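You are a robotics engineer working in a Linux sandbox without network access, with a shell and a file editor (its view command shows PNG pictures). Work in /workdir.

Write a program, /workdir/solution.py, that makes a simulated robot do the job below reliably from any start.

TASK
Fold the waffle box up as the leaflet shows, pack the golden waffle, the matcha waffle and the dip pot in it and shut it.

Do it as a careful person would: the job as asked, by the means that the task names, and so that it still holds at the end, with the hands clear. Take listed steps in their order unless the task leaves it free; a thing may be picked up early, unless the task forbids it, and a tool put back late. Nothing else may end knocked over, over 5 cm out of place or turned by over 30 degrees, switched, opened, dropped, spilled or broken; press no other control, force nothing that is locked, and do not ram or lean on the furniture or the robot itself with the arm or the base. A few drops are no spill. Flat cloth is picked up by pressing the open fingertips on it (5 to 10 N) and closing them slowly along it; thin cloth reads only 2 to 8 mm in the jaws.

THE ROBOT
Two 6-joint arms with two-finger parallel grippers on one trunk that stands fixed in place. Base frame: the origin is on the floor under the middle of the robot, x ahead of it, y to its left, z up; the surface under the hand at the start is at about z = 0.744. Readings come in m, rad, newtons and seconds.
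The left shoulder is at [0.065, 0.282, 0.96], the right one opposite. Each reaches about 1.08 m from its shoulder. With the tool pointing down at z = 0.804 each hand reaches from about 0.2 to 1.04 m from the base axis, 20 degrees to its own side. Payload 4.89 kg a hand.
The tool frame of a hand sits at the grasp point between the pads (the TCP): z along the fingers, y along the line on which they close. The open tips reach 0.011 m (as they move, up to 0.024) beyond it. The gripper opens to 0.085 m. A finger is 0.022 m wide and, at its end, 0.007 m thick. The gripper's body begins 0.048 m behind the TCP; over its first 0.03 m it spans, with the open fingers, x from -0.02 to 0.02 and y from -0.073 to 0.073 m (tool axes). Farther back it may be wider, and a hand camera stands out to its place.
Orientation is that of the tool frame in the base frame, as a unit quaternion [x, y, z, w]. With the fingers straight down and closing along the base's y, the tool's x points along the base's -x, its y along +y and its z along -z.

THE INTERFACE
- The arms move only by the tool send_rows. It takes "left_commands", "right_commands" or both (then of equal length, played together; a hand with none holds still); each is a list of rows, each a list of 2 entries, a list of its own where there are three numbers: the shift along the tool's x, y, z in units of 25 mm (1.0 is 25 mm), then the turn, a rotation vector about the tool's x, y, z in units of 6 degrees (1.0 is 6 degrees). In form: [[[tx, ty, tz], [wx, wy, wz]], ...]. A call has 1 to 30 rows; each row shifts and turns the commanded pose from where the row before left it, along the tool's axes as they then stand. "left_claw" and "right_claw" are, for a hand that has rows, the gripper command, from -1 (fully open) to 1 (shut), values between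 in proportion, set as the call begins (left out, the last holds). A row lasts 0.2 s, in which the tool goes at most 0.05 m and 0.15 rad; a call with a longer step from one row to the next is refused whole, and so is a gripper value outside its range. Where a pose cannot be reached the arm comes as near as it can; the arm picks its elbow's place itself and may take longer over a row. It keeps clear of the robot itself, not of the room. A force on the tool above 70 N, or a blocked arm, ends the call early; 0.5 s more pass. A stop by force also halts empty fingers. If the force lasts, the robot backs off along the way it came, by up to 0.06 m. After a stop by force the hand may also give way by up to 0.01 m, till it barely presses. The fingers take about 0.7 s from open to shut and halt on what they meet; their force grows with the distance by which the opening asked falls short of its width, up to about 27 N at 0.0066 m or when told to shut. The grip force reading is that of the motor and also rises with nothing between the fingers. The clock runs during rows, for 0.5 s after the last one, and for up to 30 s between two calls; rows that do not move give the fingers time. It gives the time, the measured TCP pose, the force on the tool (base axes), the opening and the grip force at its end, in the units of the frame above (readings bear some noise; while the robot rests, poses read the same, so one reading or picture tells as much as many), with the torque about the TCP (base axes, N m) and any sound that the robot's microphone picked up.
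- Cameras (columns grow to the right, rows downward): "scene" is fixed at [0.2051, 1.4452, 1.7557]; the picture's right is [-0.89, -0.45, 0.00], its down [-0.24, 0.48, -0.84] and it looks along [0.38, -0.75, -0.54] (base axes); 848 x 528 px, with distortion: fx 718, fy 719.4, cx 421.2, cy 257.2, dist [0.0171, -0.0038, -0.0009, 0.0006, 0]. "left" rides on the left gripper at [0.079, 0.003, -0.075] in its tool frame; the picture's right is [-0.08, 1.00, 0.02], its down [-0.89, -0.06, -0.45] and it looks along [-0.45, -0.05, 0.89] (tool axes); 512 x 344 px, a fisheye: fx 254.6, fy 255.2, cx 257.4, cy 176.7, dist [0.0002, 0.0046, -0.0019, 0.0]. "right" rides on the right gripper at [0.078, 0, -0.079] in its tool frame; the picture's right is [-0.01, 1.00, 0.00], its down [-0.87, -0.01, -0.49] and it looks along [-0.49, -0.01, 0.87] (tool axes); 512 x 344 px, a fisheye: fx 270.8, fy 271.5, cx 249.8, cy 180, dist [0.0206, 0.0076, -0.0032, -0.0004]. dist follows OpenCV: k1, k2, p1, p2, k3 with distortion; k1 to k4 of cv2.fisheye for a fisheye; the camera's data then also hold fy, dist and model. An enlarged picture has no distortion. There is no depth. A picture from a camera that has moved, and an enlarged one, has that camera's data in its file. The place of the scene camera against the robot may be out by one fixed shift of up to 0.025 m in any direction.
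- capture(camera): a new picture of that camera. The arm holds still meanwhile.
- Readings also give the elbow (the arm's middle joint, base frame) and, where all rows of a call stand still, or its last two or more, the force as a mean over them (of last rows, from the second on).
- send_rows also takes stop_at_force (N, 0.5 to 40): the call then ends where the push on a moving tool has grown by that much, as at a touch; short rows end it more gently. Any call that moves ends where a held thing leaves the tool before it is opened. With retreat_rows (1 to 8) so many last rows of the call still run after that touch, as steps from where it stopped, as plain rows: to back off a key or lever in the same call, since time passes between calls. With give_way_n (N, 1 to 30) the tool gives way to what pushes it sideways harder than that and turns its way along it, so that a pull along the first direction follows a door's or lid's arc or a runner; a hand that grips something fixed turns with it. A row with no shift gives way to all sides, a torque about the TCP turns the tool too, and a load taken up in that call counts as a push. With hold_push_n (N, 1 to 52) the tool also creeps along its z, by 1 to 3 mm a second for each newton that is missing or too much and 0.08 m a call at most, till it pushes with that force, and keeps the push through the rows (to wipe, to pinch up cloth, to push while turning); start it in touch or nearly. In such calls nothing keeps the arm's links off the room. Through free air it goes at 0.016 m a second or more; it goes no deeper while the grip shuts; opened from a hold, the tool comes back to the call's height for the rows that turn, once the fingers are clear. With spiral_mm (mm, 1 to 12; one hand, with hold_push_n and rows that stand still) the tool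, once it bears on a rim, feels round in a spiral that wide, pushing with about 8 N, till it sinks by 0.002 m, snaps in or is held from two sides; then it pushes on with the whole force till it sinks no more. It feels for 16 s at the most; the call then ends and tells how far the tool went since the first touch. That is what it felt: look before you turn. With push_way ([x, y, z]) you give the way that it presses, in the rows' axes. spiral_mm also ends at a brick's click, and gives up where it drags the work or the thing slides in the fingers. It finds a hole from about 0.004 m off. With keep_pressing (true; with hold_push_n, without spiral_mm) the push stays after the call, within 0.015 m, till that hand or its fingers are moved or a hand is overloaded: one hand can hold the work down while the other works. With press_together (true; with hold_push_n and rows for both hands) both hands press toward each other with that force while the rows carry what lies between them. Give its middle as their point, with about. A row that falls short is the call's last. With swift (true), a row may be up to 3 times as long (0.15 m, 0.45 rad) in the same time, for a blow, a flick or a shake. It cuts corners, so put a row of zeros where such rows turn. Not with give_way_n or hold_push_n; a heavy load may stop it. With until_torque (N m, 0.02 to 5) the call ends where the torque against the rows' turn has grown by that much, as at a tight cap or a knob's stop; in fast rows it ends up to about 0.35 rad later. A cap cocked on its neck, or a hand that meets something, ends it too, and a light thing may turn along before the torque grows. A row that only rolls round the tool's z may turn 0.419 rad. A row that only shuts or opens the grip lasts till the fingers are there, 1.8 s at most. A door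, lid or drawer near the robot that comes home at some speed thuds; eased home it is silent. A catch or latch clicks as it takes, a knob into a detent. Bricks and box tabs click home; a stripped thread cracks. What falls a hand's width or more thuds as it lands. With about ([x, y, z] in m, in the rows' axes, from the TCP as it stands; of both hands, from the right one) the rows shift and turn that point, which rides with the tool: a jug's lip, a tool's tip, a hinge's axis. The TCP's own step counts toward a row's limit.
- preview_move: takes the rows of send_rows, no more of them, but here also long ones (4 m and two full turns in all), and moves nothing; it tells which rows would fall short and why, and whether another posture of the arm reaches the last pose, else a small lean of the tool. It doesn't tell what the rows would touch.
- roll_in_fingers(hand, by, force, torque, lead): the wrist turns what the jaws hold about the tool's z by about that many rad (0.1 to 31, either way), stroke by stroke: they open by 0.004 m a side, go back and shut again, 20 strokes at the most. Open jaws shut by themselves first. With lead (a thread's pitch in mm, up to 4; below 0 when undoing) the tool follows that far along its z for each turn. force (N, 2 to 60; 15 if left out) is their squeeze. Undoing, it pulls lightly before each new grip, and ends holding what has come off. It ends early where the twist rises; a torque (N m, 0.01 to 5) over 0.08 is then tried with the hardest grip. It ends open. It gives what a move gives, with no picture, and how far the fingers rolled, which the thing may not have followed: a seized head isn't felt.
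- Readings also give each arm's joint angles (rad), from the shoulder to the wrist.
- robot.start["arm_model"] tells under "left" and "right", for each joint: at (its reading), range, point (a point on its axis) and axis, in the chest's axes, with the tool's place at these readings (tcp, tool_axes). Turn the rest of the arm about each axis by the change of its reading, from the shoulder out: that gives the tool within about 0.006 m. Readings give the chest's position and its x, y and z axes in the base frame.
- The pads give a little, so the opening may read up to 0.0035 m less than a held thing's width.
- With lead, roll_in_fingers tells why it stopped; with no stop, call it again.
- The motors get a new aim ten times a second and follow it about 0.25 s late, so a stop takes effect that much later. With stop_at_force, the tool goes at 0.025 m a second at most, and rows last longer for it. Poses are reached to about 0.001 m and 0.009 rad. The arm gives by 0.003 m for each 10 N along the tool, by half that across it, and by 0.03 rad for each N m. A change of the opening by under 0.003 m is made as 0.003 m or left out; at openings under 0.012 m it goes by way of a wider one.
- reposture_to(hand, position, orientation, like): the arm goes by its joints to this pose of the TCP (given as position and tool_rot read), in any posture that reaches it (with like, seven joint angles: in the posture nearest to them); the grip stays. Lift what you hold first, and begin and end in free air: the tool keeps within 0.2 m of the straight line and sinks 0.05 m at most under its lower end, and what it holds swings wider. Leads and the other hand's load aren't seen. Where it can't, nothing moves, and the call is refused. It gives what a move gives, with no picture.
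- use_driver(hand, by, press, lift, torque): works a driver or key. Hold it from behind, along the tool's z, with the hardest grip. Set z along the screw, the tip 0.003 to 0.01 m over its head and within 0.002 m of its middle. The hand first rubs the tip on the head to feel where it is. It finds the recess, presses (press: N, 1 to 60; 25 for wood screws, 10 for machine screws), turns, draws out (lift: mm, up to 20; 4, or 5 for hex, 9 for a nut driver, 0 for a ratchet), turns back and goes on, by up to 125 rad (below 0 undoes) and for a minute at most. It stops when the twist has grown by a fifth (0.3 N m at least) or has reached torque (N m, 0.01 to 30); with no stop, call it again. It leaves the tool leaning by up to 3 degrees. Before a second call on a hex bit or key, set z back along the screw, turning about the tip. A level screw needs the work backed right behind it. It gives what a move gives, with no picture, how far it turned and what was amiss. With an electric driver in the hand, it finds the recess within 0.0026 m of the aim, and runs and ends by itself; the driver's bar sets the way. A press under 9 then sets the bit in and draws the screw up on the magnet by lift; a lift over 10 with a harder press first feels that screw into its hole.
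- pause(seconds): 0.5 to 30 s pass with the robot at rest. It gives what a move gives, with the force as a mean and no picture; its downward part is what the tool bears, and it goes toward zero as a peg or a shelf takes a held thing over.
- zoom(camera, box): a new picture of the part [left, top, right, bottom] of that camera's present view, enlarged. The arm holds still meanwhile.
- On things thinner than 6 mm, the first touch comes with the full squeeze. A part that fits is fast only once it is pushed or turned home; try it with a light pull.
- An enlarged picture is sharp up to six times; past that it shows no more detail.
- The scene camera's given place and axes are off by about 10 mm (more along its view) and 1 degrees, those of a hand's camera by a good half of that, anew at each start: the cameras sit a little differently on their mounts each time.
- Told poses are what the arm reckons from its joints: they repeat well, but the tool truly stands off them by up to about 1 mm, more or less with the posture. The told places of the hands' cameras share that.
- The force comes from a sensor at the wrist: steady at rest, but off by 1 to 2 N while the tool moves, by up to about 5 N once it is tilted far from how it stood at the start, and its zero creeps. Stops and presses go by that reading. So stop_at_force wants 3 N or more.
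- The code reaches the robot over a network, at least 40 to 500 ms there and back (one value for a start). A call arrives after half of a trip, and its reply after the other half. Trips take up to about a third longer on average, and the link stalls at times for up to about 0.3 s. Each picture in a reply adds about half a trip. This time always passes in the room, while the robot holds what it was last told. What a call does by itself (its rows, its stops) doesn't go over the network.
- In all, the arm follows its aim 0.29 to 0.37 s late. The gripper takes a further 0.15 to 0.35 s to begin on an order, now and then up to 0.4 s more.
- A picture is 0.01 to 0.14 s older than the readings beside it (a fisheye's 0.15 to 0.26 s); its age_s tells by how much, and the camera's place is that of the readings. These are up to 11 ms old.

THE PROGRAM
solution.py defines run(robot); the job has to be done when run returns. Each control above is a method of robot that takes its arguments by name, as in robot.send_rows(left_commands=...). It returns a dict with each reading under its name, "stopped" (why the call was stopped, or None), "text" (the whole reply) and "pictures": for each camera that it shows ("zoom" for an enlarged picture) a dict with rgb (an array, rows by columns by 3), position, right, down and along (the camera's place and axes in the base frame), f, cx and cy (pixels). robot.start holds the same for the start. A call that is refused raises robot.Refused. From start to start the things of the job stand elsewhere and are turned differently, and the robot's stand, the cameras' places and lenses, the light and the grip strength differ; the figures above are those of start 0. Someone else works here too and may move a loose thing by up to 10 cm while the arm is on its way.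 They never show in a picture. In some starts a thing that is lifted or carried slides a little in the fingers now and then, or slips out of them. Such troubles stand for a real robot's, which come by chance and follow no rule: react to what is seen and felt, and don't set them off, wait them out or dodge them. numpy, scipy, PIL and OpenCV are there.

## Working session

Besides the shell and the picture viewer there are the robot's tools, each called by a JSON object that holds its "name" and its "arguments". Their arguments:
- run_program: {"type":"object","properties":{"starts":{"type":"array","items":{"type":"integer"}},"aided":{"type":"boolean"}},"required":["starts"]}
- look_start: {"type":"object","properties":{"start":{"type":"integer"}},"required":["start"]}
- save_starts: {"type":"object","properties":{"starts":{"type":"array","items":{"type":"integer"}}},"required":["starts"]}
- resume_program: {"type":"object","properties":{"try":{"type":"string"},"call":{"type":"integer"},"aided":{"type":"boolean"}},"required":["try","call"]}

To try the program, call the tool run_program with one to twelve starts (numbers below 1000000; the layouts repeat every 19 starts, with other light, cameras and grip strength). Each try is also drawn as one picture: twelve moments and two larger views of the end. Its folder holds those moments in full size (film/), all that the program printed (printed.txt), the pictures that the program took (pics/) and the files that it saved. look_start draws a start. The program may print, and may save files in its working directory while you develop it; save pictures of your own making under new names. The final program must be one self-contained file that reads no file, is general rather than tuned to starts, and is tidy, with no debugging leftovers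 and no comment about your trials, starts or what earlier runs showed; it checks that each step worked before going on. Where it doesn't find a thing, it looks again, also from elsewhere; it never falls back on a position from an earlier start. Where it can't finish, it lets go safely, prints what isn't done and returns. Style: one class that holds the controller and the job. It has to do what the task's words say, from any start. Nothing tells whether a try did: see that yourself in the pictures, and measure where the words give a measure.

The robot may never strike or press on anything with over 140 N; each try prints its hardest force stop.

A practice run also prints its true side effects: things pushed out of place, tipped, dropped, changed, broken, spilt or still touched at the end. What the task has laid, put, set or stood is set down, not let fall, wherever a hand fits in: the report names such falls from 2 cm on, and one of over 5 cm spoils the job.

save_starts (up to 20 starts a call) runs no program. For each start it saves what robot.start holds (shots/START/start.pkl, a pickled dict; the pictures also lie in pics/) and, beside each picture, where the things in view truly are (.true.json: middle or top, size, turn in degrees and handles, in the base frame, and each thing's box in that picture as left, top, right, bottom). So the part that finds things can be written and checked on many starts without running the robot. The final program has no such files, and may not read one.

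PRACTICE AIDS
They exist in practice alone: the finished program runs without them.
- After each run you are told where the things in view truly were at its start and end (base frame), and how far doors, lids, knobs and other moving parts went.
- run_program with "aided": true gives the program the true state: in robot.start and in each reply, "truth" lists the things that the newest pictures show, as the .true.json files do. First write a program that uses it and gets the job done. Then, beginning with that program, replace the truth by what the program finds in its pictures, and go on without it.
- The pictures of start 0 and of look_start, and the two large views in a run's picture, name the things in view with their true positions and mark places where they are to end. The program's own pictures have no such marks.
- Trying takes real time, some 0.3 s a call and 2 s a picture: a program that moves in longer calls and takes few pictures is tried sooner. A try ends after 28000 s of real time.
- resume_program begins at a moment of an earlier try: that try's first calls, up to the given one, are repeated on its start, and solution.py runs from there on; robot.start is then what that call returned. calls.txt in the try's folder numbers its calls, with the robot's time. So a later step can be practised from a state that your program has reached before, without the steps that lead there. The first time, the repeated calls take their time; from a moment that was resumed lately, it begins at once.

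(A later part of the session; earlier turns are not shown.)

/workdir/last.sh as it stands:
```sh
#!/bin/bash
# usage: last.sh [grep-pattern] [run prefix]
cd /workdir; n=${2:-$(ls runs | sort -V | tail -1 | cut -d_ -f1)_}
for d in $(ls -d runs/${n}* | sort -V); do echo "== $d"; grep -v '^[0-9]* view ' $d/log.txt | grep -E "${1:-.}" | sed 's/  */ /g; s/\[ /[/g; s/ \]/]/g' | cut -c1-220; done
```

{"name": "run_program", "arguments": {"starts": [96,97,98,99,102,104,108,113], "aided": true}}

```text
start 96: the program ran to its end; ended at 2123 s after 810 calls; force stops 0; side effects: none; picture: runs/066_start96/film.png
truly, at the start (base frame, m): waffle box middle [0.839, 0.011, 0.742], turned 169.0 degrees; golden waffle middle [0.869, -0.385, 0.75], turned -44.0 degrees; waffle box inside top [0.839, 0.009, 0.744], turned 169.0 degrees; matcha waffle middle [0.648, -0.347, 0.75], turned 113.0 degrees; dip pot middle [0.958, -0.382, 0.753], turned 70.0 degrees; waffle box right lid wing middle [0.695, -0.169, 0.742], turned to 0.0 degrees (shut 90.0, open 0.0); waffle box right side middle [0.723, 0.034, 0.742], turned to -0.0 degrees (shut 90.0, open 0.0); waffle box right front ear middle [0.743, 0.134, 0.742], turned to -0.0 degrees (shut 90.0, open 0.0); waffle box right back ear middle [0.704, -0.067, 0.742], turned to 0.0 degrees (shut 90.0, open 0.0); waffle box lid flap middle [0.782, -0.278, 0.742], turned to 0.0 degrees (shut 90.0, open 0.0); waffle box lid middle [0.8, -0.186, 0.742], turned to 0.0 degrees (shut 90.0, open 0.0); waffle box front wall middle [0.859, 0.112, 0.742], turned to -0.0 degrees (shut 90.0, open 0.0); waffle box back wall middle [0.819, -0.09, 0.742], turned to -0.0 degrees (shut 90.0, open 0.0); waffle box wall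 top middle [0.865, 0.142, 0.742], turned to -0.0 degrees (shut 90.0, open 0.0); waffle box inner wall middle [0.87, 0.171, 0.742], turned to -0.0 degrees (shut 90.0, open 0.0)
truly, at the end (base frame, m): waffle box middle [0.685, 0.141, 0.742], turned -178.0 degrees; golden waffle middle [0.736, 0.137, 0.753], turned -88.0 degrees; waffle box inside top [0.686, 0.139, 0.744], turned -178.0 degrees; matcha waffle middle [0.683, 0.14, 0.753], turned 92.0 degrees; dip pot middle [0.638, 0.136, 0.756], turned 85.0 degrees
truly, parts that move: waffle box right lid wing turns from 90 (shut) to 0 (open) degrees: 0 at the start, 0 to 161.4 on the way, 95.4 at the end; waffle box right side turns from 90 (shut) to 0 (open) degrees: -0 at the start, -0 to 147.7 on the way, 90.1 at the end; waffle box right front ear turns from 90 (shut) to 0 (open) degrees: -0 at the start, -32 to 143.7 on the way, 89.6 at the end; waffle box right back ear turns from 90 (shut) to 0 (open) degrees: 0 at the start, -32 to 146 on the way, 89.5 at the end; waffle box lid flap turns from 90 (shut) to 0 (open) degrees: 0 at the start, 0 to 115.7 on the way, 87.9 at the end; waffle box lid turns from 90 (shut) to 0 (open) degrees: 0 at the start, -0.1 to 91.7 on the way, 91.7 at the end; waffle box front wall turns from 90 (shut) to 0 (open) degrees: -0 at the start, -0 to 90.7 on the way, 89.5 at the end; waffle box back wall turns from 90 (shut) to 0 (open) degrees: -0 at the start, -0.3 to 90.5 on the way, 87.6 at the end

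start 97: the program ran to its end; ended at 2389 s after 891 calls; force stops 0; side effects: none; picture: runs/066_start97/film.png
truly, at the start (base frame, m): waffle box middle [0.812, 0.155, 0.75], turned 7.0 degrees; golden waffle middle [1.043, 0.084, 0.758], turned -103.0 degrees; waffle box inside top [0.812, 0.157, 0.751], turned 7.0 degrees; matcha waffle middle [0.925, -0.134, 0.758], turned -170.0 degrees; dip pot middle [1.045, -0.147, 0.76], turned 116.0 degrees; waffle box left lid wing middle [0.681, 0.346, 0.75], turned to 0.0 degrees (shut 90.0, open 0.0); waffle box left back ear middle [0.683, 0.243, 0.75], turned to 0.0 degrees (shut 90.0, open 0.0); waffle box lid middle [0.788, 0.355, 0.75], turned to 0.0 degrees (shut 90.0, open 0.0); waffle box lid flap middle [0.777, 0.448, 0.75], turned to 0.0 degrees (shut 90.0, open 0.0); waffle box back wall middle [0.8, 0.258, 0.75], turned to -0.0 degrees (shut 90.0, open 0.0); waffle box left side middle [0.695, 0.141, 0.75], turned to -0.0 degrees (shut 90.0, open 0.0); waffle box left front ear middle [0.707, 0.039, 0.75], turned to -0.0 degrees (shut 90.0, open 0.0); waffle box inner wall middle [0.831, -0.006, 0.75], turned to -0.0 degrees (shut 90.0, open 0.0); waffle box right lid wing middle [0.894, 0.371, 0.75], turned to 0.0 degrees (shut 90.0, open 0.0); waffle box wall top middle [0.828, 0.023, 0.75], turned to -0.0 degrees (shut 90.0, open 0.0); waffle box right back ear middle [0.917, 0.271, 0.75], turned to 0.0 degrees (shut 90.0, open 0.0)
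truly, at the end (base frame, m): waffle box middle [0.608, 0.383, 0.75], turned 31.0 degrees; golden waffle middle [0.654, 0.417, 0.761], turned -59.0 degrees; waffle box inside top [0.607, 0.384, 0.751], turned 31.0 degrees; matcha waffle middle [0.614, 0.388, 0.761], turned -59.0 degrees; dip pot middle [0.571, 0.369, 0.763], turned 115.0 degrees; waffle box lid flap middle [0.563, 0.458, 0.943], turned to 61.0 degrees (shut 90.0, open 0.0)
truly, parts that move: waffle box left lid wing turns from 90 (shut) to 0 (open) degrees: 0 at the start, 0 to 163.2 on the way, 96.9 at the end; waffle box left back ear turns from 90 (shut) to 0 (open) degrees: 0 at the start, -32.2 to 146.4 on the way, 87 at the end; waffle box lid turns from 90 (shut) to 0 (open) degrees: 0 at the start, -0.1 to 73.3 on the way, 42.1 at the end; waffle box lid flap turns from 90 (shut) to 0 (open) degrees: 0 at the start, 0 to 118.4 on the way, 61 at the end; waffle box back wall turns from 90 (shut) to 0 (open) degrees: -0 at the start, -0 to 90.5 on the way, 49.6 at the end; waffle box left side turns from 90 (shut) to 0 (open) degrees: -0 at the start, -0 to 147.8 on the way, 89.8 at the end; waffle box left front ear turns from 90 (shut) to 0 (open) degrees: -0 at the start, -32.2 to 146.4 on the way, 89.6 at the end; waffle box inner wall turns from 90 (shut) to 0 (open) degrees: -0 at the start, -0 to 109.3 on the way, 90.3 at the end
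Gave up because the box can't be made out. Not done: shut (back wall, lid, flap).

start 98: the program ran to its end; ended at 2321 s after 907 calls; force stops 0; side effects: none; picture: runs/066_start98/film.png
truly, at the start (base frame, m): waffle box middle [0.778, -0.195, 0.75], turned -24.0 degrees; golden waffle middle [0.896, -0.475, 0.758], turned 78.0 degrees; waffle box inside top [0.778, -0.194, 0.751], turned -24.0 degrees; matcha waffle middle [0.69, -0.541, 0.758], turned 29.0 degrees; dip pot middle [0.605, -0.415, 0.76], turned 6.0 degrees; waffle box left back ear middle [0.713, -0.053, 0.75], turned to 0.0 degrees (shut 90.0, open 0.0); waffle box left lid wing middle [0.765, 0.035, 0.75], turned to 0.0 degrees (shut 90.0, open 0.0); waffle box left side middle [0.67, -0.146, 0.75], turned to -0.0 degrees (shut 90.0, open 0.0); waffle box inner wall middle [0.71, -0.343, 0.75], turned to -0.0 degrees (shut 90.0, open 0.0); waffle box wall top middle [0.723, -0.316, 0.75], turned to -0.0 degrees (shut 90.0, open 0.0); waffle box left front ear middle [0.628, -0.24, 0.75], turned to -0.0 degrees (shut 90.0, open 0.0); waffle box back wall middle [0.82, -0.101, 0.75], turned to -0.0 degrees (shut 90.0, open 0.0); waffle box front wall middle [0.735, -0.289, 0.75], turned to -0.0 degrees (shut 90.0, open 0.0); waffle box lid middle [0.861, -0.012, 0.75], turned to 0.0 degrees (shut 90.0, open 0.0)
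truly, at the end (base frame, m): 
truly, parts that move: waffle box left back ear turns from 90 (shut) to 0 (open) degrees: 0 at the start, -33.3 to 146.6 on the way, 89.5 at the end; waffle box left lid wing turns from 90 (shut) to 0 (open) degrees: 0 at the start, 0 to 163.7 on the way, 96.2 at the end; waffle box left side turns from 90 (shut) to 0 (open) degrees: -0 at the start, -0 to 148 on the way, 90.2 at the end; waffle box inner wall turns from 90 (shut) to 0 (open) degrees: -0 at the start, -0 to 109.3 on the way, 85.4 at the end; waffle box wall top turns from 90 (shut) to 0 (open) degrees: -0 at the start, -0 to 97.4 on the way, 93.9 at the end; waffle box left front ear turns from 90 (shut) to 0 (open) degrees: -0 at the start, -33.4 to 145.2 on the way, 89.6 at the end; waffle box back wall turns from 90 (shut) to 0 (open) degrees: -0 at the start, -0 to 90.5 on the way, 87.6 at the end; waffle box front wall turns from 90 (shut) to 0 (open) degrees: -0 at the start, -0 to 90.5 on the way, 89.5 at the end

start 99: the program ran to its end; ended at 1209 s after 408 calls; force stops 1, the hardest at 70 N; side effects: none; picture: runs/066_start99/film.png
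truly, at the start (base frame, m): waffle box middle [0.775, 0.021, 0.743], turned -175.0 degrees; golden waffle middle [0.71, -0.399, 0.752], turned -164.0 degrees; waffle box inside top [0.775, 0.019, 0.744], turned -175.0 degrees; matcha waffle middle [0.868, -0.502, 0.752], turned 32.0 degrees; dip pot middle [0.893, -0.363, 0.754], turned -135.0 degrees; waffle box right front ear middle [0.647, 0.112, 0.743], turned to -0.0 degrees (shut 90.0, open 0.0); waffle box right side middle [0.657, 0.01, 0.743], turned to -0.0 degrees (shut 90.0, open 0.0); waffle box front wall middle [0.765, 0.124, 0.743], turned to -0.0 degrees (shut 90.0, open 0.0); waffle box wall top middle [0.762, 0.154, 0.743], turned to -0.0 degrees (shut 90.0, open 0.0); waffle box right back ear middle [0.667, -0.092, 0.743], turned to 0.0 degrees (shut 90.0, open 0.0); waffle box inner wall middle [0.759, 0.183, 0.743], turned to -0.0 degrees (shut 90.0, open 0.0); waffle box right lid wing middle [0.687, -0.193, 0.743], turned to 0.0 degrees (shut 90.0, open 0.0); waffle box back wall middle [0.785, -0.082, 0.743], turned to -0.0 degrees (shut 90.0, open 0.0); waffle box lid flap middle [0.803, -0.272, 0.743], turned to 0.0 degrees (shut 90.0, open 0.0)
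truly, at the end (base frame, m): waffle box middle [0.704, 0.107, 0.743], turned -179.0 degrees; golden waffle middle [0.71, -0.399, 0.752], turned -164.0 degrees; waffle box inside top [0.704, 0.106, 0.745], turned -179.0 degrees; matcha waffle middle [0.868, -0.502, 0.752], turned 32.0 degrees; dip pot middle [0.893, -0.363, 0.754], turned -135.0 degrees; waffle box right back ear middle [0.643, 0.031, 0.77], turned to 85.6 degrees (shut 90.0, open 0.0); waffle box left back ear middle [0.769, 0.034, 0.77], turned to 86.3 degrees (shut 90.0, open 0.0); waffle box right side middle [0.612, 0.105, 0.77], turned to 88.3 degrees (shut 90.0, open 0.0); waffle box back wall middle [0.707, 0.004, 0.743], turned to 0.0 degrees (shut 90.0, open 0.0); waffle box left side middle [0.797, 0.11, 0.77], turned to 88.3 degrees (shut 90.0, open 0.0); waffle box inner wall middle [0.702, 0.199, 0.797], turned to 61.7 degrees (shut 90.0, open 0.0); waffle box right front ear middle [0.64, 0.182, 0.77], turned to 85.1 degrees (shut 90.0, open 0.0); waffle box left front ear middle [0.766, 0.185, 0.77], turned to 84.7 degrees (shut 90.0, open 0.0); waffle box front wall middle [0.702, 0.204, 0.761], turned to 42.4 degrees (shut 90.0, open 0.0); waffle box wall top middle [0.702, 0.223, 0.782], turned to 51.0 degrees (shut 90.0, open 0.0); waffle box lid middle [0.709, -0.094, 0.743], turned to -0.0 degrees (shut 90.0, open 0.0)
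truly, parts that move: waffle box right front ear turns from 90 (shut) to 0 (open) degrees: -0 at the start, -42.5 to 144.9 on the way, 85.1 at the end; waffle box right side turns from 90 (shut) to 0 (open) degrees: -0 at the start, -0 to 150.2 on the way, 88.3 at the end; waffle box front wall turns from 90 (shut) to 0 (open) degrees: -0 at the start, -0 to 90.5 on the way, 42.4 at the end; waffle box wall top turns from 90 (shut) to 0 (open) degrees: -0 at the start, -0 to 96.6 on the way, 51 at the end; waffle box right back ear turns from 90 (shut) to 0 (open) degrees: 0 at the start, -42.4 to 146.2 on the way, 85.6 at the end; waffle box inner wall turns from 90 (shut) to 0 (open) degrees: -0 at the start, -0 to 108.9 on the way, 61.7 at the end; waffle box right lid wing turns from 90 (shut) to 0 (open) degrees: 0 at the start, 0 to 0 on the way, 0 at the end; waffle box back wall turns from 90 (shut) to 0 (open) degrees: -0 at the start, -0.1 to 0.2 on the way, 0 at the end
Gave up because the front wall is not folded. Not done: roll front (front wall, wall top, inner wall); break wall (back wall, lid, flap); fold up (right wing); fold up (left wing); fold up (flap); pack (golden waffle); push aside (golden waffle); pack (matcha waffle); push aside (matcha waffle); pack (dip pot); raise lid (back wall, lid, flap); shut (back wall, lid, flap).

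start 102: the program ran to its end; ended at 2439 s after 850 calls; force stops 0; side effects: none; picture: runs/066_start102/film.png
truly, at the start (base frame, m): waffle box middle [0.702, 0.353, 0.734], turned 53.0 degrees; golden waffle middle [0.917, 0.234, 0.742], turned 174.0 degrees; waffle box inside top [0.7, 0.354, 0.736], turned 53.0 degrees; matcha waffle middle [0.884, 0.067, 0.742], turned 32.0 degrees; dip pot middle [0.964, 0.033, 0.744], turned -9.0 degrees; waffle box back wall middle [0.62, 0.416, 0.734], turned to -0.0 degrees (shut 90.0, open 0.0); waffle box right back ear middle [0.692, 0.509, 0.734], turned to 0.0 degrees (shut 90.0, open 0.0); waffle box lid middle [0.542, 0.475, 0.734], turned to 0.0 degrees (shut 90.0, open 0.0); waffle box right lid wing middle [0.604, 0.562, 0.734], turned to 0.0 degrees (shut 90.0, open 0.0); waffle box right side middle [0.773, 0.447, 0.734], turned to -0.0 degrees (shut 90.0, open 0.0); waffle box left back ear middle [0.549, 0.321, 0.734], turned to 0.0 degrees (shut 90.0, open 0.0); waffle box left lid wing middle [0.474, 0.392, 0.734], turned to 0.0 degrees (shut 90.0, open 0.0); waffle box lid flap middle [0.468, 0.532, 0.734], turned to 0.0 degrees (shut 90.0, open 0.0); waffle box left side middle [0.63, 0.259, 0.734], turned to 0.0 degrees (shut 90.0, open 0.0); waffle box front wall middle [0.784, 0.29, 0.734], turned to -0.0 degrees (shut 90.0, open 0.0); waffle box right front ear middle [0.855, 0.384, 0.734], turned to -0.0 degrees (shut 90.0, open 0.0)
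truly, at the end (base frame, m): waffle box middle [0.573, 0.441, 0.734], turned 33.0 degrees; waffle box lid flap middle [0.607, 0.389, 0.809], turned to 90.8 degrees (shut 90.0, open 0.0); waffle box wall top middle [0.613, 0.38, 0.787], turned to 93.5 degrees (shut 90.0, open 0.0); waffle box front wall middle [0.615, 0.377, 0.761], turned to 89.5 degrees (shut 90.0, open 0.0); waffle box inner wall middle [0.611, 0.383, 0.761], turned to 85.7 degrees (shut 90.0, open 0.0); waffle box lid middle [0.566, 0.451, 0.809], turned to 76.4 degrees (shut 90.0, open 0.0); waffle box left lid wing middle [0.5, 0.397, 0.791], turned to 96.6 degrees (shut 90.0, open 0.0); waffle box left side middle [0.496, 0.391, 0.761], turned to 90.0 degrees (shut 90.0, open 0.0); waffle box right lid wing middle [0.644, 0.491, 0.79], turned to 90.1 degrees (shut 90.0, open 0.0); waffle box left back ear middle [0.48, 0.468, 0.761], turned to 89.4 degrees (shut 90.0, open 0.0); waffle box right side middle [0.649, 0.491, 0.761], turned to 90.3 degrees (shut 90.0, open 0.0); waffle box back wall middle [0.53, 0.507, 0.761], turned to 86.0 degrees (shut 90.0, open 0.0); waffle box leaflet middle [0.928, 0.604, 0.865], turned -49.0 degrees
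truly, parts that move: waffle box back wall turns from 90 (shut) to 0 (open) degrees: -0 at the start, -0 to 90.5 on the way, 86 at the end; waffle box right back ear turns from 90 (shut) to 0 (open) degrees: 0 at the start, -40.8 to 143.1 on the way, 89.4 at the end; waffle box lid turns from 90 (shut) to 0 (open) degrees: 0 at the start, -0.1 to 86.8 on the way, 76.4 at the end; waffle box right lid wing turns from 90 (shut) to 0 (open) degrees: 0 at the start, 0 to 161.1 on the way, 90.1 at the end; waffle box right side turns from 90 (shut) to 0 (open) degrees: -0 at the start, -0 to 149.8 on the way, 90.3 at the end; waffle box left back ear turns from 90 (shut) to 0 (open) degrees: 0 at the start, -27.9 to 144.2 on the way, 89.4 at the end; waffle box left lid wing turns from 90 (shut) to 0 (open) degrees: 0 at the start, 0 to 162.9 on the way, 96.6 at the end; waffle box lid flap turns from 90 (shut) to 0 (open) degrees: 0 at the start, 0 to 117 on the way, 90.8 at the end
Gave up because the right hand finds nothing to press on. Not done: shut (back wall, lid, flap).

start 104: the program ran to its end; ended at 2500 s after 963 calls; force stops 0; side effects: none; picture: runs/066_start104/film.png
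truly, at the start (base frame, m): waffle box middle [0.703, 0.255, 0.742], turned 20.0 degrees; golden waffle middle [1.013, -0.119, 0.751], turned -70.0 degrees; waffle box inside top [0.703, 0.257, 0.744], turned 20.0 degrees; matcha waffle middle [0.846, -0.094, 0.751], turned 73.0 degrees; dip pot middle [0.951, 0.035, 0.752], turned 44.0 degrees; waffle box back wall middle [0.667, 0.352, 0.742], turned to -0.0 degrees (shut 90.0, open 0.0); waffle box lid middle [0.634, 0.444, 0.742], turned to 0.0 degrees (shut 90.0, open 0.0); waffle box left back ear middle [0.557, 0.311, 0.742], turned to 0.0 degrees (shut 90.0, open 0.0); waffle box left lid wing middle [0.532, 0.41, 0.742], turned to 0.0 degrees (shut 90.0, open 0.0); waffle box right back ear middle [0.778, 0.392, 0.742], turned to 0.0 degrees (shut 90.0, open 0.0); waffle box left side middle [0.592, 0.215, 0.742], turned to -0.0 degrees (shut 90.0, open 0.0); waffle box right lid wing middle [0.733, 0.484, 0.742], turned to 0.0 degrees (shut 90.0, open 0.0); waffle box lid flap middle [0.601, 0.532, 0.742], turned to 0.0 degrees (shut 90.0, open 0.0); waffle box right side middle [0.814, 0.296, 0.742], turned to -0.0 degrees (shut 90.0, open 0.0); waffle box front wall middle [0.739, 0.158, 0.742], turned to -0.0 degrees (shut 90.0, open 0.0); waffle box left front ear middle [0.628, 0.118, 0.742], turned to -0.0 degrees (shut 90.0, open 0.0)
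truly, at the end (base frame, m): waffle box middle [0.708, 0.206, 0.742], turned 32.0 degrees
truly, parts that move: waffle box back wall turns from 90 (shut) to 0 (open) degrees: -0 at the start, -0 to 90.5 on the way, 88 at the end; waffle box lid turns from 90 (shut) to 0 (open) degrees: 0 at the start, 0 to 92.4 on the way, 92.4 at the end; waffle box left back ear turns from 90 (shut) to 0 (open) degrees: 0 at the start, -44.2 to 145.5 on the way, 89.5 at the end; waffle box left lid wing turns from 90 (shut) to 0 (open) degrees: 0 at the start, 0 to 160.9 on the way, 94.5 at the end; waffle box right back ear turns from 90 (shut) to 0 (open) degrees: 0 at the start, -43.3 to 144.6 on the way, 89.5 at the end; waffle box left side turns from 90 (shut) to 0 (open) degrees: -0 at the start, -0 to 150.8 on the way, 89.6 at the end; waffle box right lid wing turns from 90 (shut) to 0 (open) degrees: 0 at the start, 0 to 159.4 on the way, 89.5 at the end; waffle box lid flap turns from 90 (shut) to 0 (open) degrees: 0 at the start, 0 to 116.7 on the way, 87.4 at the end

start 108: the program ran to its end; ended at 2283 s after 811 calls; force stops 0; side effects: none; picture: runs/066_start108/film.png
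truly, at the start (base frame, m): waffle box middle [0.849, -0.061, 0.75], turned 157.0 degrees; golden waffle middle [0.76, -0.608, 0.759], turned -118.0 degrees; waffle box inside top [0.848, -0.062, 0.752], turned 157.0 degrees; matcha waffle middle [0.646, -0.463, 0.759], turned -84.0 degrees; dip pot middle [0.882, -0.585, 0.761], turned 22.0 degrees; waffle box right back ear middle [0.7, -0.11, 0.75], turned to 0.0 degrees (shut 90.0, open 0.0); waffle box right side middle [0.74, -0.015, 0.75], turned to 0.0 degrees (shut 90.0, open 0.0); waffle box right lid wing middle [0.671, -0.208, 0.75], turned to 0.0 degrees (shut 90.0, open 0.0); waffle box right front ear middle [0.78, 0.079, 0.75], turned to -0.0 degrees (shut 90.0, open 0.0); waffle box back wall middle [0.809, -0.156, 0.75], turned to -0.0 degrees (shut 90.0, open 0.0); waffle box lid flap middle [0.735, -0.333, 0.75], turned to 0.0 degrees (shut 90.0, open 0.0); waffle box lid middle [0.771, -0.246, 0.75], turned to 0.0 degrees (shut 90.0, open 0.0)
truly, at the end (base frame, m): waffle box middle [0.79, 0.066, 0.75], turned 172.0 degrees; golden waffle middle [0.843, 0.057, 0.762], turned -98.0 degrees; waffle box inside top [0.79, 0.065, 0.752], turned 172.0 degrees; matcha waffle middle [0.79, 0.064, 0.762], turned -98.0 degrees
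truly, parts that move: waffle box right back ear turns from 90 (shut) to 0 (open) degrees: 0 at the start, -37.1 to 145.8 on the way, 89.5 at the end; waffle box right side turns from 90 (shut) to 0 (open) degrees: 0 at the start, 0 to 148.8 on the way, 89.5 at the end; waffle box right lid wing turns from 90 (shut) to 0 (open) degrees: 0 at the start, 0 to 163.9 on the way, 96.9 at the end; waffle box right front ear turns from 90 (shut) to 0 (open) degrees: -0 at the start, -37.1 to 146.8 on the way, 89.6 at the end; waffle box back wall turns from 90 (shut) to 0 (open) degrees: -0 at the start, -0.3 to 90.5 on the way, 87.7 at the end; waffle box lid flap turns from 90 (shut) to 0 (open) degrees: 0 at the start, 0 to 118.5 on the way, 86.5 at the end; waffle box lid turns from 90 (shut) to 0 (open) degrees: 0 at the start, 0 to 93.3 on the way, 93.3 at the end; waffle box left back ear turns from 90 (shut) to 0 (open) degrees: 0 at the start, -39.3 to 145.6 on the way, 89.5 at the end

start 113: the program ran to its end; ended at 646 s after 209 calls; force stops 1, the hardest at 72 N; side effects: none; picture: runs/066_start113/film.png
truly, at the start (base frame, m): waffle box middle [0.754, 0.427, 0.743], turned 77.0 degrees; golden waffle middle [0.831, 0.11, 0.751], turned -168.0 degrees; waffle box inside top [0.752, 0.427, 0.745], turned 77.0 degrees; matcha waffle middle [1.087, 0.278, 0.751], turned 82.0 degrees; dip pot middle [0.724, 0.191, 0.753], turned 62.0 degrees; waffle box lid flap middle [0.466, 0.492, 0.743], turned to 0.0 degrees (shut 90.0, open 0.0); waffle box lid middle [0.557, 0.471, 0.743], turned to 0.0 degrees (shut 90.0, open 0.0); waffle box left lid wing middle [0.531, 0.367, 0.743], turned to 0.0 degrees (shut 90.0, open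 0.0); waffle box right lid wing middle [0.578, 0.577, 0.743], turned to 0.0 degrees (shut 90.0, open 0.0); waffle box back wall middle [0.653, 0.45, 0.743], turned to -0.0 degrees (shut 90.0, open 0.0); waffle box left back ear middle [0.628, 0.334, 0.743], turned to 0.0 degrees (shut 90.0, open 0.0); waffle box right back ear middle [0.68, 0.565, 0.743], turned to 0.0 degrees (shut 90.0, open 0.0); waffle box left side middle [0.728, 0.312, 0.743], turned to -0.0 degrees (shut 90.0, open 0.0); waffle box right side middle [0.78, 0.542, 0.743], turned to -0.0 degrees (shut 90.0, open 0.0)
truly, at the end (base frame, m): waffle box middle [0.676, 0.476, 0.743], turned 135.0 degrees; golden waffle middle [0.831, 0.11, 0.751], turned -168.0 degrees; waffle box inside top [0.675, 0.475, 0.745], turned 135.0 degrees; matcha waffle middle [1.087, 0.278, 0.751], turned 82.0 degrees; dip pot middle [0.724, 0.191, 0.753], turned 62.0 degrees; waffle box left side middle [0.754, 0.399, 0.762], turned to 45.5 degrees (shut 90.0, open 0.0); waffle box left back ear middle [0.681, 0.328, 0.765], turned to 7.6 degrees (shut 90.0, open 0.0); waffle box back wall middle [0.604, 0.403, 0.743], turned to 0.1 degrees (shut 90.0, open 0.0); waffle box front wall middle [0.749, 0.549, 0.743], turned to 0.0 degrees (shut 90.0, open 0.0); waffle box left front ear middle [0.826, 0.472, 0.762], turned to 0.0 degrees (shut 90.0, open 0.0); waffle box right side middle [0.592, 0.559, 0.743], turned to 0.1 degrees (shut 90.0, open 0.0); waffle box lid middle [0.535, 0.333, 0.743], turned to -0.1 degrees (shut 90.0, open 0.0); waffle box right back ear middle [0.52, 0.486, 0.743], turned to 0.1 degrees (shut 90.0, open 0.0); waffle box wall top middle [0.77, 0.571, 0.743], turned to -0.0 degrees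 (shut 90.0, open 0.0); waffle box left lid wing middle [0.609, 0.255, 0.743], turned to 0.0 degrees (shut 90.0, open 0.0); waffle box inner wall middle [0.79, 0.592, 0.743], turned to -0.0 degrees (shut 90.0, open 0.0)
truly, parts that move: waffle box lid flap turns from 90 (shut) to 0 (open) degrees: 0 at the start, 0 to 0 on the way, 0 at the end; waffle box lid turns from 90 (shut) to 0 (open) degrees: 0 at the start, -0.6 to 0 on the way, -0.1 at the end; waffle box left lid wing turns from 90 (shut) to 0 (open) degrees: 0 at the start, 0 to 0 on the way, 0 at the end; waffle box right lid wing turns from 90 (shut) to 0 (open) degrees: 0 at the start, 0 to 0 on the way, 0 at the end; waffle box back wall turns from 90 (shut) to 0 (open) degrees: -0 at the start, -0 to 0.5 on the way, 0.1 at the end; waffle box left back ear turns from 90 (shut) to 0 (open) degrees: 0 at the start, -0.9 to 23.1 on the way, 7.6 at the end; waffle box right back ear turns from 90 (shut) to 0 (open) degrees: 0 at the start, 0 to 0.1 on the way, 0.1 at the end; waffle box left side turns from 90 (shut) to 0 (open) degrees: -0 at the start, -0 to 87.4 on the way, 45.5 at the end
Gave up because the left arm stopped: stopped in row 2 (left hand): the force on the tool passed its limit at 72 N (the readings are from after the stop); the commanded pose is now the measured one. Not done: fold up (left side); fold up (right side); fold ear (right back ear); fold ear (left back ear); fold ear (right front ear); fold ear (left front ear); break wall (front wall, wall top, inner wall); roll front (front wall, wall top, inner wall); break wall (back wall, lid, flap); fold up (left wing); fold up (right wing); fold up (flap); pack (golden waffle); push aside (golden waffle); pack (matcha waffle);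 push aside (matcha waffle); pack (dip pot); raise lid (back wall, lid, flap); shut (back wall, lid, flap).
```

```bash
cd /workdir && ./last.sh 'TROUBLE|EXC|touch at|crack' | cut -c1-150; cat seg.sh
```

```text
== runs/066_start96
1386 touch at 47.8, squeeze 3.1, 1.8 N
1635 touch at 47.5, squeeze 3.1, 2.1 N
1839 touch at 42.6, squeeze 0.0, 1.3 N
== runs/066_start97
1429 touch at 46.6, squeeze 3.1, 3.8 N
1513 touch at 45.2, squeeze 3.1, 4.4 N
1703 touch at 46.0, squeeze 3.1, 3.6 N
1821 touch at 45.8, squeeze 3.1, 4.2 N
1992 touch at 46.6, squeeze 0.0, 2.3 N
2214 TROUBLE the left arm stopped: stopped in row 8 (left hand): the force on the tool changed by as much as was asked; the commanded pose now lies on
2260 TROUBLE the box can't be made out
2344 TROUBLE the box can't be made out
2383 TROUBLE the box can't be made out
== runs/066_start98
1351 touch at 50.2, squeeze 3.1, 1.6 N
1589 touch at 49.5, squeeze 3.1, 3.9 N
1715 touch at 49.5, squeeze 3.1, 3.3 N
1835 touch at 49.4, squeeze 3.1, 2.6 N
2041 touch at 47.9, squeeze 0.0, 4.1 N
== runs/066_start99
503 TROUBLE the right arm stopped: stopped in row 7 (right hand): the force on the tool changed by as much as was asked; the commanded pose now lies o
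886 TROUBLE the left arm stopped: stopped in row 5 (right hand): the force on the tool passed its limit at 70 N (the readings are from after the stop)
988 TROUBLE the front wall is not folded
1089 TROUBLE the front wall is not folded
1194 TROUBLE the front wall is not folded
== runs/066_start102
1573 touch at 47.9, squeeze 6.2, 1.3 N
1774 touch at 49.4, squeeze 6.2, 1.4 N
1944 touch at 43.5, squeeze 0.0, 1.8 N
2245 TROUBLE the lid is not folded
2344 TROUBLE the left arm stopped: stopped in row 7 (left hand): the force on the tool changed by as much as was asked; the commanded pose now lies on
2393 TROUBLE the right hand finds nothing to press on
2436 TROUBLE the right hand finds nothing to press on
== runs/066_start104
406 TROUBLE the left arm stopped: stopped in row 7 (left hand): the force on the tool changed by as much as was asked; the commanded pose now lies on 
1591 touch at 48.4, squeeze 3.1, 1.4 N
1703 touch at 48.1, squeeze 3.1, 1.2 N
1911 touch at 47.5, squeeze 3.1, 2.3 N
2036 TROUBLE the dip pot has moved
2159 touch at 48.2, squeeze 0.0, 1.8 N
== runs/066_start108
1377 touch at 51.4, squeeze 3.1, 3.2 N
1464 touch at 51.4, squeeze 3.1, 2.8 N
1739 touch at 50.6, squeeze 3.1, 4.6 N
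1975 touch at 42.6, squeeze 0.0, 2.4 N
== runs/066_start113
240 TROUBLE the left side is not folded
379 TROUBLE the left side is not folded
527 TROUBLE the left side is not folded
627 TROUBLE the left arm stopped: stopped in row 2 (left hand): the force on the tool passed its limit at 72 N (the readings are from after the stop);
#!/bin/bash
# usage: seg.sh run t0 t1
awk -v a=$2 -v b=$3 '$1>=a && $1<=b' /workdir/runs/$1/log.txt | grep -v '^[0-9]* view ' | sed 's/  */ /g; s/\[ /[/g; s/ \]/]/g' | cut -c1-200
```

```bash
cd /workdir && ./last.sh . 066_start113 | sed -n '1,75p' | cut -c1-170
```

```text
== runs/066_start113
0 spot_blank (np.float32(0.63809186), array([758., 422., 744., 78.]))
26 fit_box share 0.94 n 1460 [753.8 427. 742.3 77.4] true-est [0. -0.2 -0.8] yaw -0.4 t0 
26 room [906.5 -82.8 742.3 43.] [891.7 611.4 742.3 36.6]
66 fit_box share 0.84 n 2627 [753.2 426.8 741. 77.2] true-est [0.4 -0.7 0.5] yaw -0.2 t0 
66 room [907.3 -84.5 741. 43.] [889.2 610.9 741. 36.6]
90 fit_box share 0.84 n 3711 [753.1 426.8 740.9 77.2] true-est [0.4 -0.9 0.6] yaw -0.2 t0 
128 fit_box share 0.80 n 4429 [753.3 426.8 740.9 77.3] true-est [0.4 -0.6 0.6] yaw -0.3 t0 
128 foods d: true-est [1. -3.4 1.1] yaw -20 t0 [50 50 23] g: true-est [2.6 0.2 1.1] yaw -0 t0 [102 48 19] m: true-est [0.6 1.7 1.1] yaw 0 t0 [102 48 19]
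128 STEP fold_up left side
128 team left room 2 cost 4 hold 1 (25 2 240)
157 press r at [-19.7 30.3 10.8] err [2.1 -2.5 33.3] F [-1.3 2.4 47.4] w0.0 true-est [0.4 -0.6 0.6] yaw -0.3 t0
163 fit_box share 0.78 n 236 [754.7 426.9 740.9 77.2] true-est [-0. 0.7 0.6] yaw -0.2 t0 
177 sw l [59. 8.7] F [-0.3 -0.1] 
179 sw l [58.8 1.4] F [0.6 7.8] 
181 sw l [52. -0.6] F [7.8 2.1] 
182 sw l [51.1 -0.6] F [12.3 2.1] 
184 sw l [50.2 -0.7] F [13.7 2.2] 
186 sw l [59.2 7.5] F [0.4 0.6] 
188 sw l [51.8 -0.5] F [0.2 0.9] 
192 sw l [-19.9 36.8] F [0.5 -0.6] 
194 sw l [51.4 74.4] F [-0.6 -0.5] 
202 sw l [-33.9 24.3] F [0.1 0.4] 
205 pressed to 151.6
209 pressed to 151.6
217 pressed to 151.6
220 sw l [24.4 84.8] F [0.5 0.] 
226 fit_box share 0.95 n 256 [753.8 428.7 740.9 78.4] true-est [0.1 0.9 0.6] yaw -0.4 t0 LS -1/0
240 fit_box share 0.77 n 472 [753.3 428.7 740.9 78.4] true-est [-0.8 0.1 0.6] yaw -0.4 t0 LS 1/0
240 CHECK left side 
240 TROUBLE the left side is not folded
240 STEP fold_up left side
260 resync right [1.4 0. -0.8] 0.006
271 fit_box share 0.84 n 244 [754.7 426.2 740.9 78.4] true-est [-0.5 1.6 0.6] yaw -0.4 t0 LS 0/0
271 team left room 2 cost 4 hold 1 (25 2 240)
287 resync right [2.6 -3. -2.1] 0.005
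300 press r at [-19.1 32.4 11.1] err [3.6 -0.6 34.3] F [1.8 -1.2 46.1] w0.0 true-est [-0.5 1.6 0.6] yaw -0.4 t0
305 fit_box share 0.92 n 231 [753.9 426.4 740.9 78.4] true-est [-0.5 0.8 0.6] yaw -0.4 t0 
319 sw l [58.7 7.4] F [1.5 -0.4] 
321 sw l [59.8 1.1] F [1.1 7.8] 
323 sw l [52.7 -0.5] F [6.8 4.7] 
324 sw l [51.2 -0.5] F [14.6 1.7] 
326 sw l [49.9 -0.3] F [16.1 2.1] 
327 sw l [49.4 -0.3] F [16.4 1.9] 
330 sw l [59.4 7.2] F [0.2 0.6] 
331 sw l [52.2 -0.1] F [0.9 2.4] 
335 sw l [-19.6 36.8] F [0.4 -0.1] 
338 sw l [52.6 74.8] F [0.5 0.4] 
346 sw l [-34.1 24.2] F [0.4 0.2] 
349 pressed to 151.5
353 pressed to 151.5
361 pressed to 151.5
363 sw l [25.3 84.4] F [0.6 -0.2] 
370 fit_box share 0.97 n 254 [752.1 429.7 740.9 80.7] true-est [-0.9 1. 0.6] yaw 0.3 t0 LS -1/0
379 fit_box share 0.85 n 474 [751.9 429.6 740.9 80.7] true-est [-0.8 0.8 0.6] yaw 0.3 t0 LS 1/0
379 CHECK left side 
379 TROUBLE the left side is not folded
379 STEP fold_up left side
389 resync left [-1.4 -1.2 -1.2] 0.009
400 resync right [-0.3 1.8 1.6] 0.006
412 fit_box share 0.80 n 303 [751.6 428.1 740.9 80.8] true-est [-0.2 0.6 0.6] yaw 0.2 t0 LS -1/0
412 team left room 1 cost 4 hold 1 (25 1 238)
429 resync right [-0.7 -2.1 -3.5] 0.011
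442 press r at [-17.3 31. 9.7] err [4. -2.9 34.3] F [0.6 -1.2 46.1] w0.0 true-est [-0.2 0.6 0.6] yaw 0.2 t0
447 resync left [-0.6 1. -1.4] 0.009
449 fit_box share 0.83 n 236 [751.6 428.2 740.9 80.7] true-est [-0.3 0.6 0.6] yaw 0.3 t0 
462 sw l [57.9 7.1] F [-0.4 0.2] 
464 sw l [58.8 0.9] F [1.5 11.] 
466 sw l [52. -0.3] F [7.4 6.7] 
468 sw l [50.5 -0.2] F [14.4 3.3] 
469 sw l [48.5 -0.1] F [16.4 4.] 
470 sw l [46.1 -0.5] F [19.1 3.5] 
473 sw l [57.9 7.4] F [-0.4 0.1] LS=10
475 sw l [51.8 -0.4] F [2.5 4.2] 
479 sw l [-8.2 42.4] F [31.9 11.8] LBE=-0.9 LS=87.4
```

```bash
cd /workdir; ./seg.sh 066_start113 479 650 | cut -c1-170
```

```text
479 sw l [-8.2 42.4] F [31.9 11.8] LBE=-0.9 LS=87.4
481 sw l [51.2 73.6] F [-0.3 -0.1] LBE=3.1 LS=50.6
489 sw l [-20.7 39.5] F [39.5 32.4] LBE=1 LS=81.9
491 sw l [-28.8 26.4] F [25.9 12.2] LBE=11.1 LS=77
492 sw l [-30.9 22.7] F [25.4 12.] LBE=12.7 LS=76
495 pressed to 152.0
496 sw l [-31.4 22.4] F [22.6 9.1] LBE=13.7 LS=75.3
500 pressed to 152.6
501 sw l [-31.7 22.] F [21.9 6.8] 
509 pressed to 152.9
510 sw l [-31.9 21.9] F [18.7 2.6] LBE=14.4
513 sw l [24.9 84.2] F [-0.3 0.] LBE=20.7 LS=67
519 fit_box share 0.89 n 200 [701.8 461.8 740.9 115.9] true-est [0.5 0.7 0.6] yaw 0.1 t0 LS 65/65
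527 fit_box share 0.79 n 423 [702.4 461.5 740.9 116.] true-est [0.6 0.1 0.6] yaw 0.0 t0 LS 66/64
527 CHECK left side LBE=22.7 LS=64.1
527 TROUBLE the left side is not folded
527 STEP fold_up left side
551 fit_box share 0.80 n 296 [704.6 467.6 740.9 116.] true-est [0.2 -0.5 0.6] yaw 0.0 t0 LS 46/46
558 fit_box share 0.77 n 576 [704.9 468. 740.9 116.] true-est [-0. -0.1 0.6] yaw -0.0 t0 LS 46/46
558 team left room 9 cost 0 hold 1 (11 9 232)
565 resync left [1.1 -0.4 1.1] 0.012
572 resync right [0.5 1.3 0.6] 0.005
585 press r at [-22.5 29.3 10.9] err [0.1 -2.4 32.4] F [0.2 0.4 46.8] w0.0 LBE=11.4 LS=45.7 true-est [-0.5 1.2 0.6] yaw -0.0 t0
591 fit_box share 0.95 n 188 [704.7 467.5 740.9 115.9] true-est [-0.1 0.9 0.6] yaw 0.1 t0 
602 resync left [-0. -1. 2.4] 0.013
606 sw l [53.3 1.7] F [2. 7.2] LS=20
610 sw l [-11.1 43.3] F [21.1 8.3] LS=79.3
613 sw l [52.4 74.9] F [-0.2 0.2] LS=44.9
622 sw l [-20.2 49.2] F [31.7 44.9] LBE=7.8 LS=82.3
623 sw l [-21.1 49.3] F [33.7 52.3] LBE=6.9
624 >> ['stopped in row 2 (left hand): the force on the tool passed its limit at 72 N (the readings are from after the stop); the commanded pose is now the mea']
627 TROUBLE the left arm stopped: stopped in row 2 (left hand): the force on the tool passed its limit at 72 N (the readings are from after the stop); the commanded pose 
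641 resync left [2.3 2.5 1.9] 0.018
```

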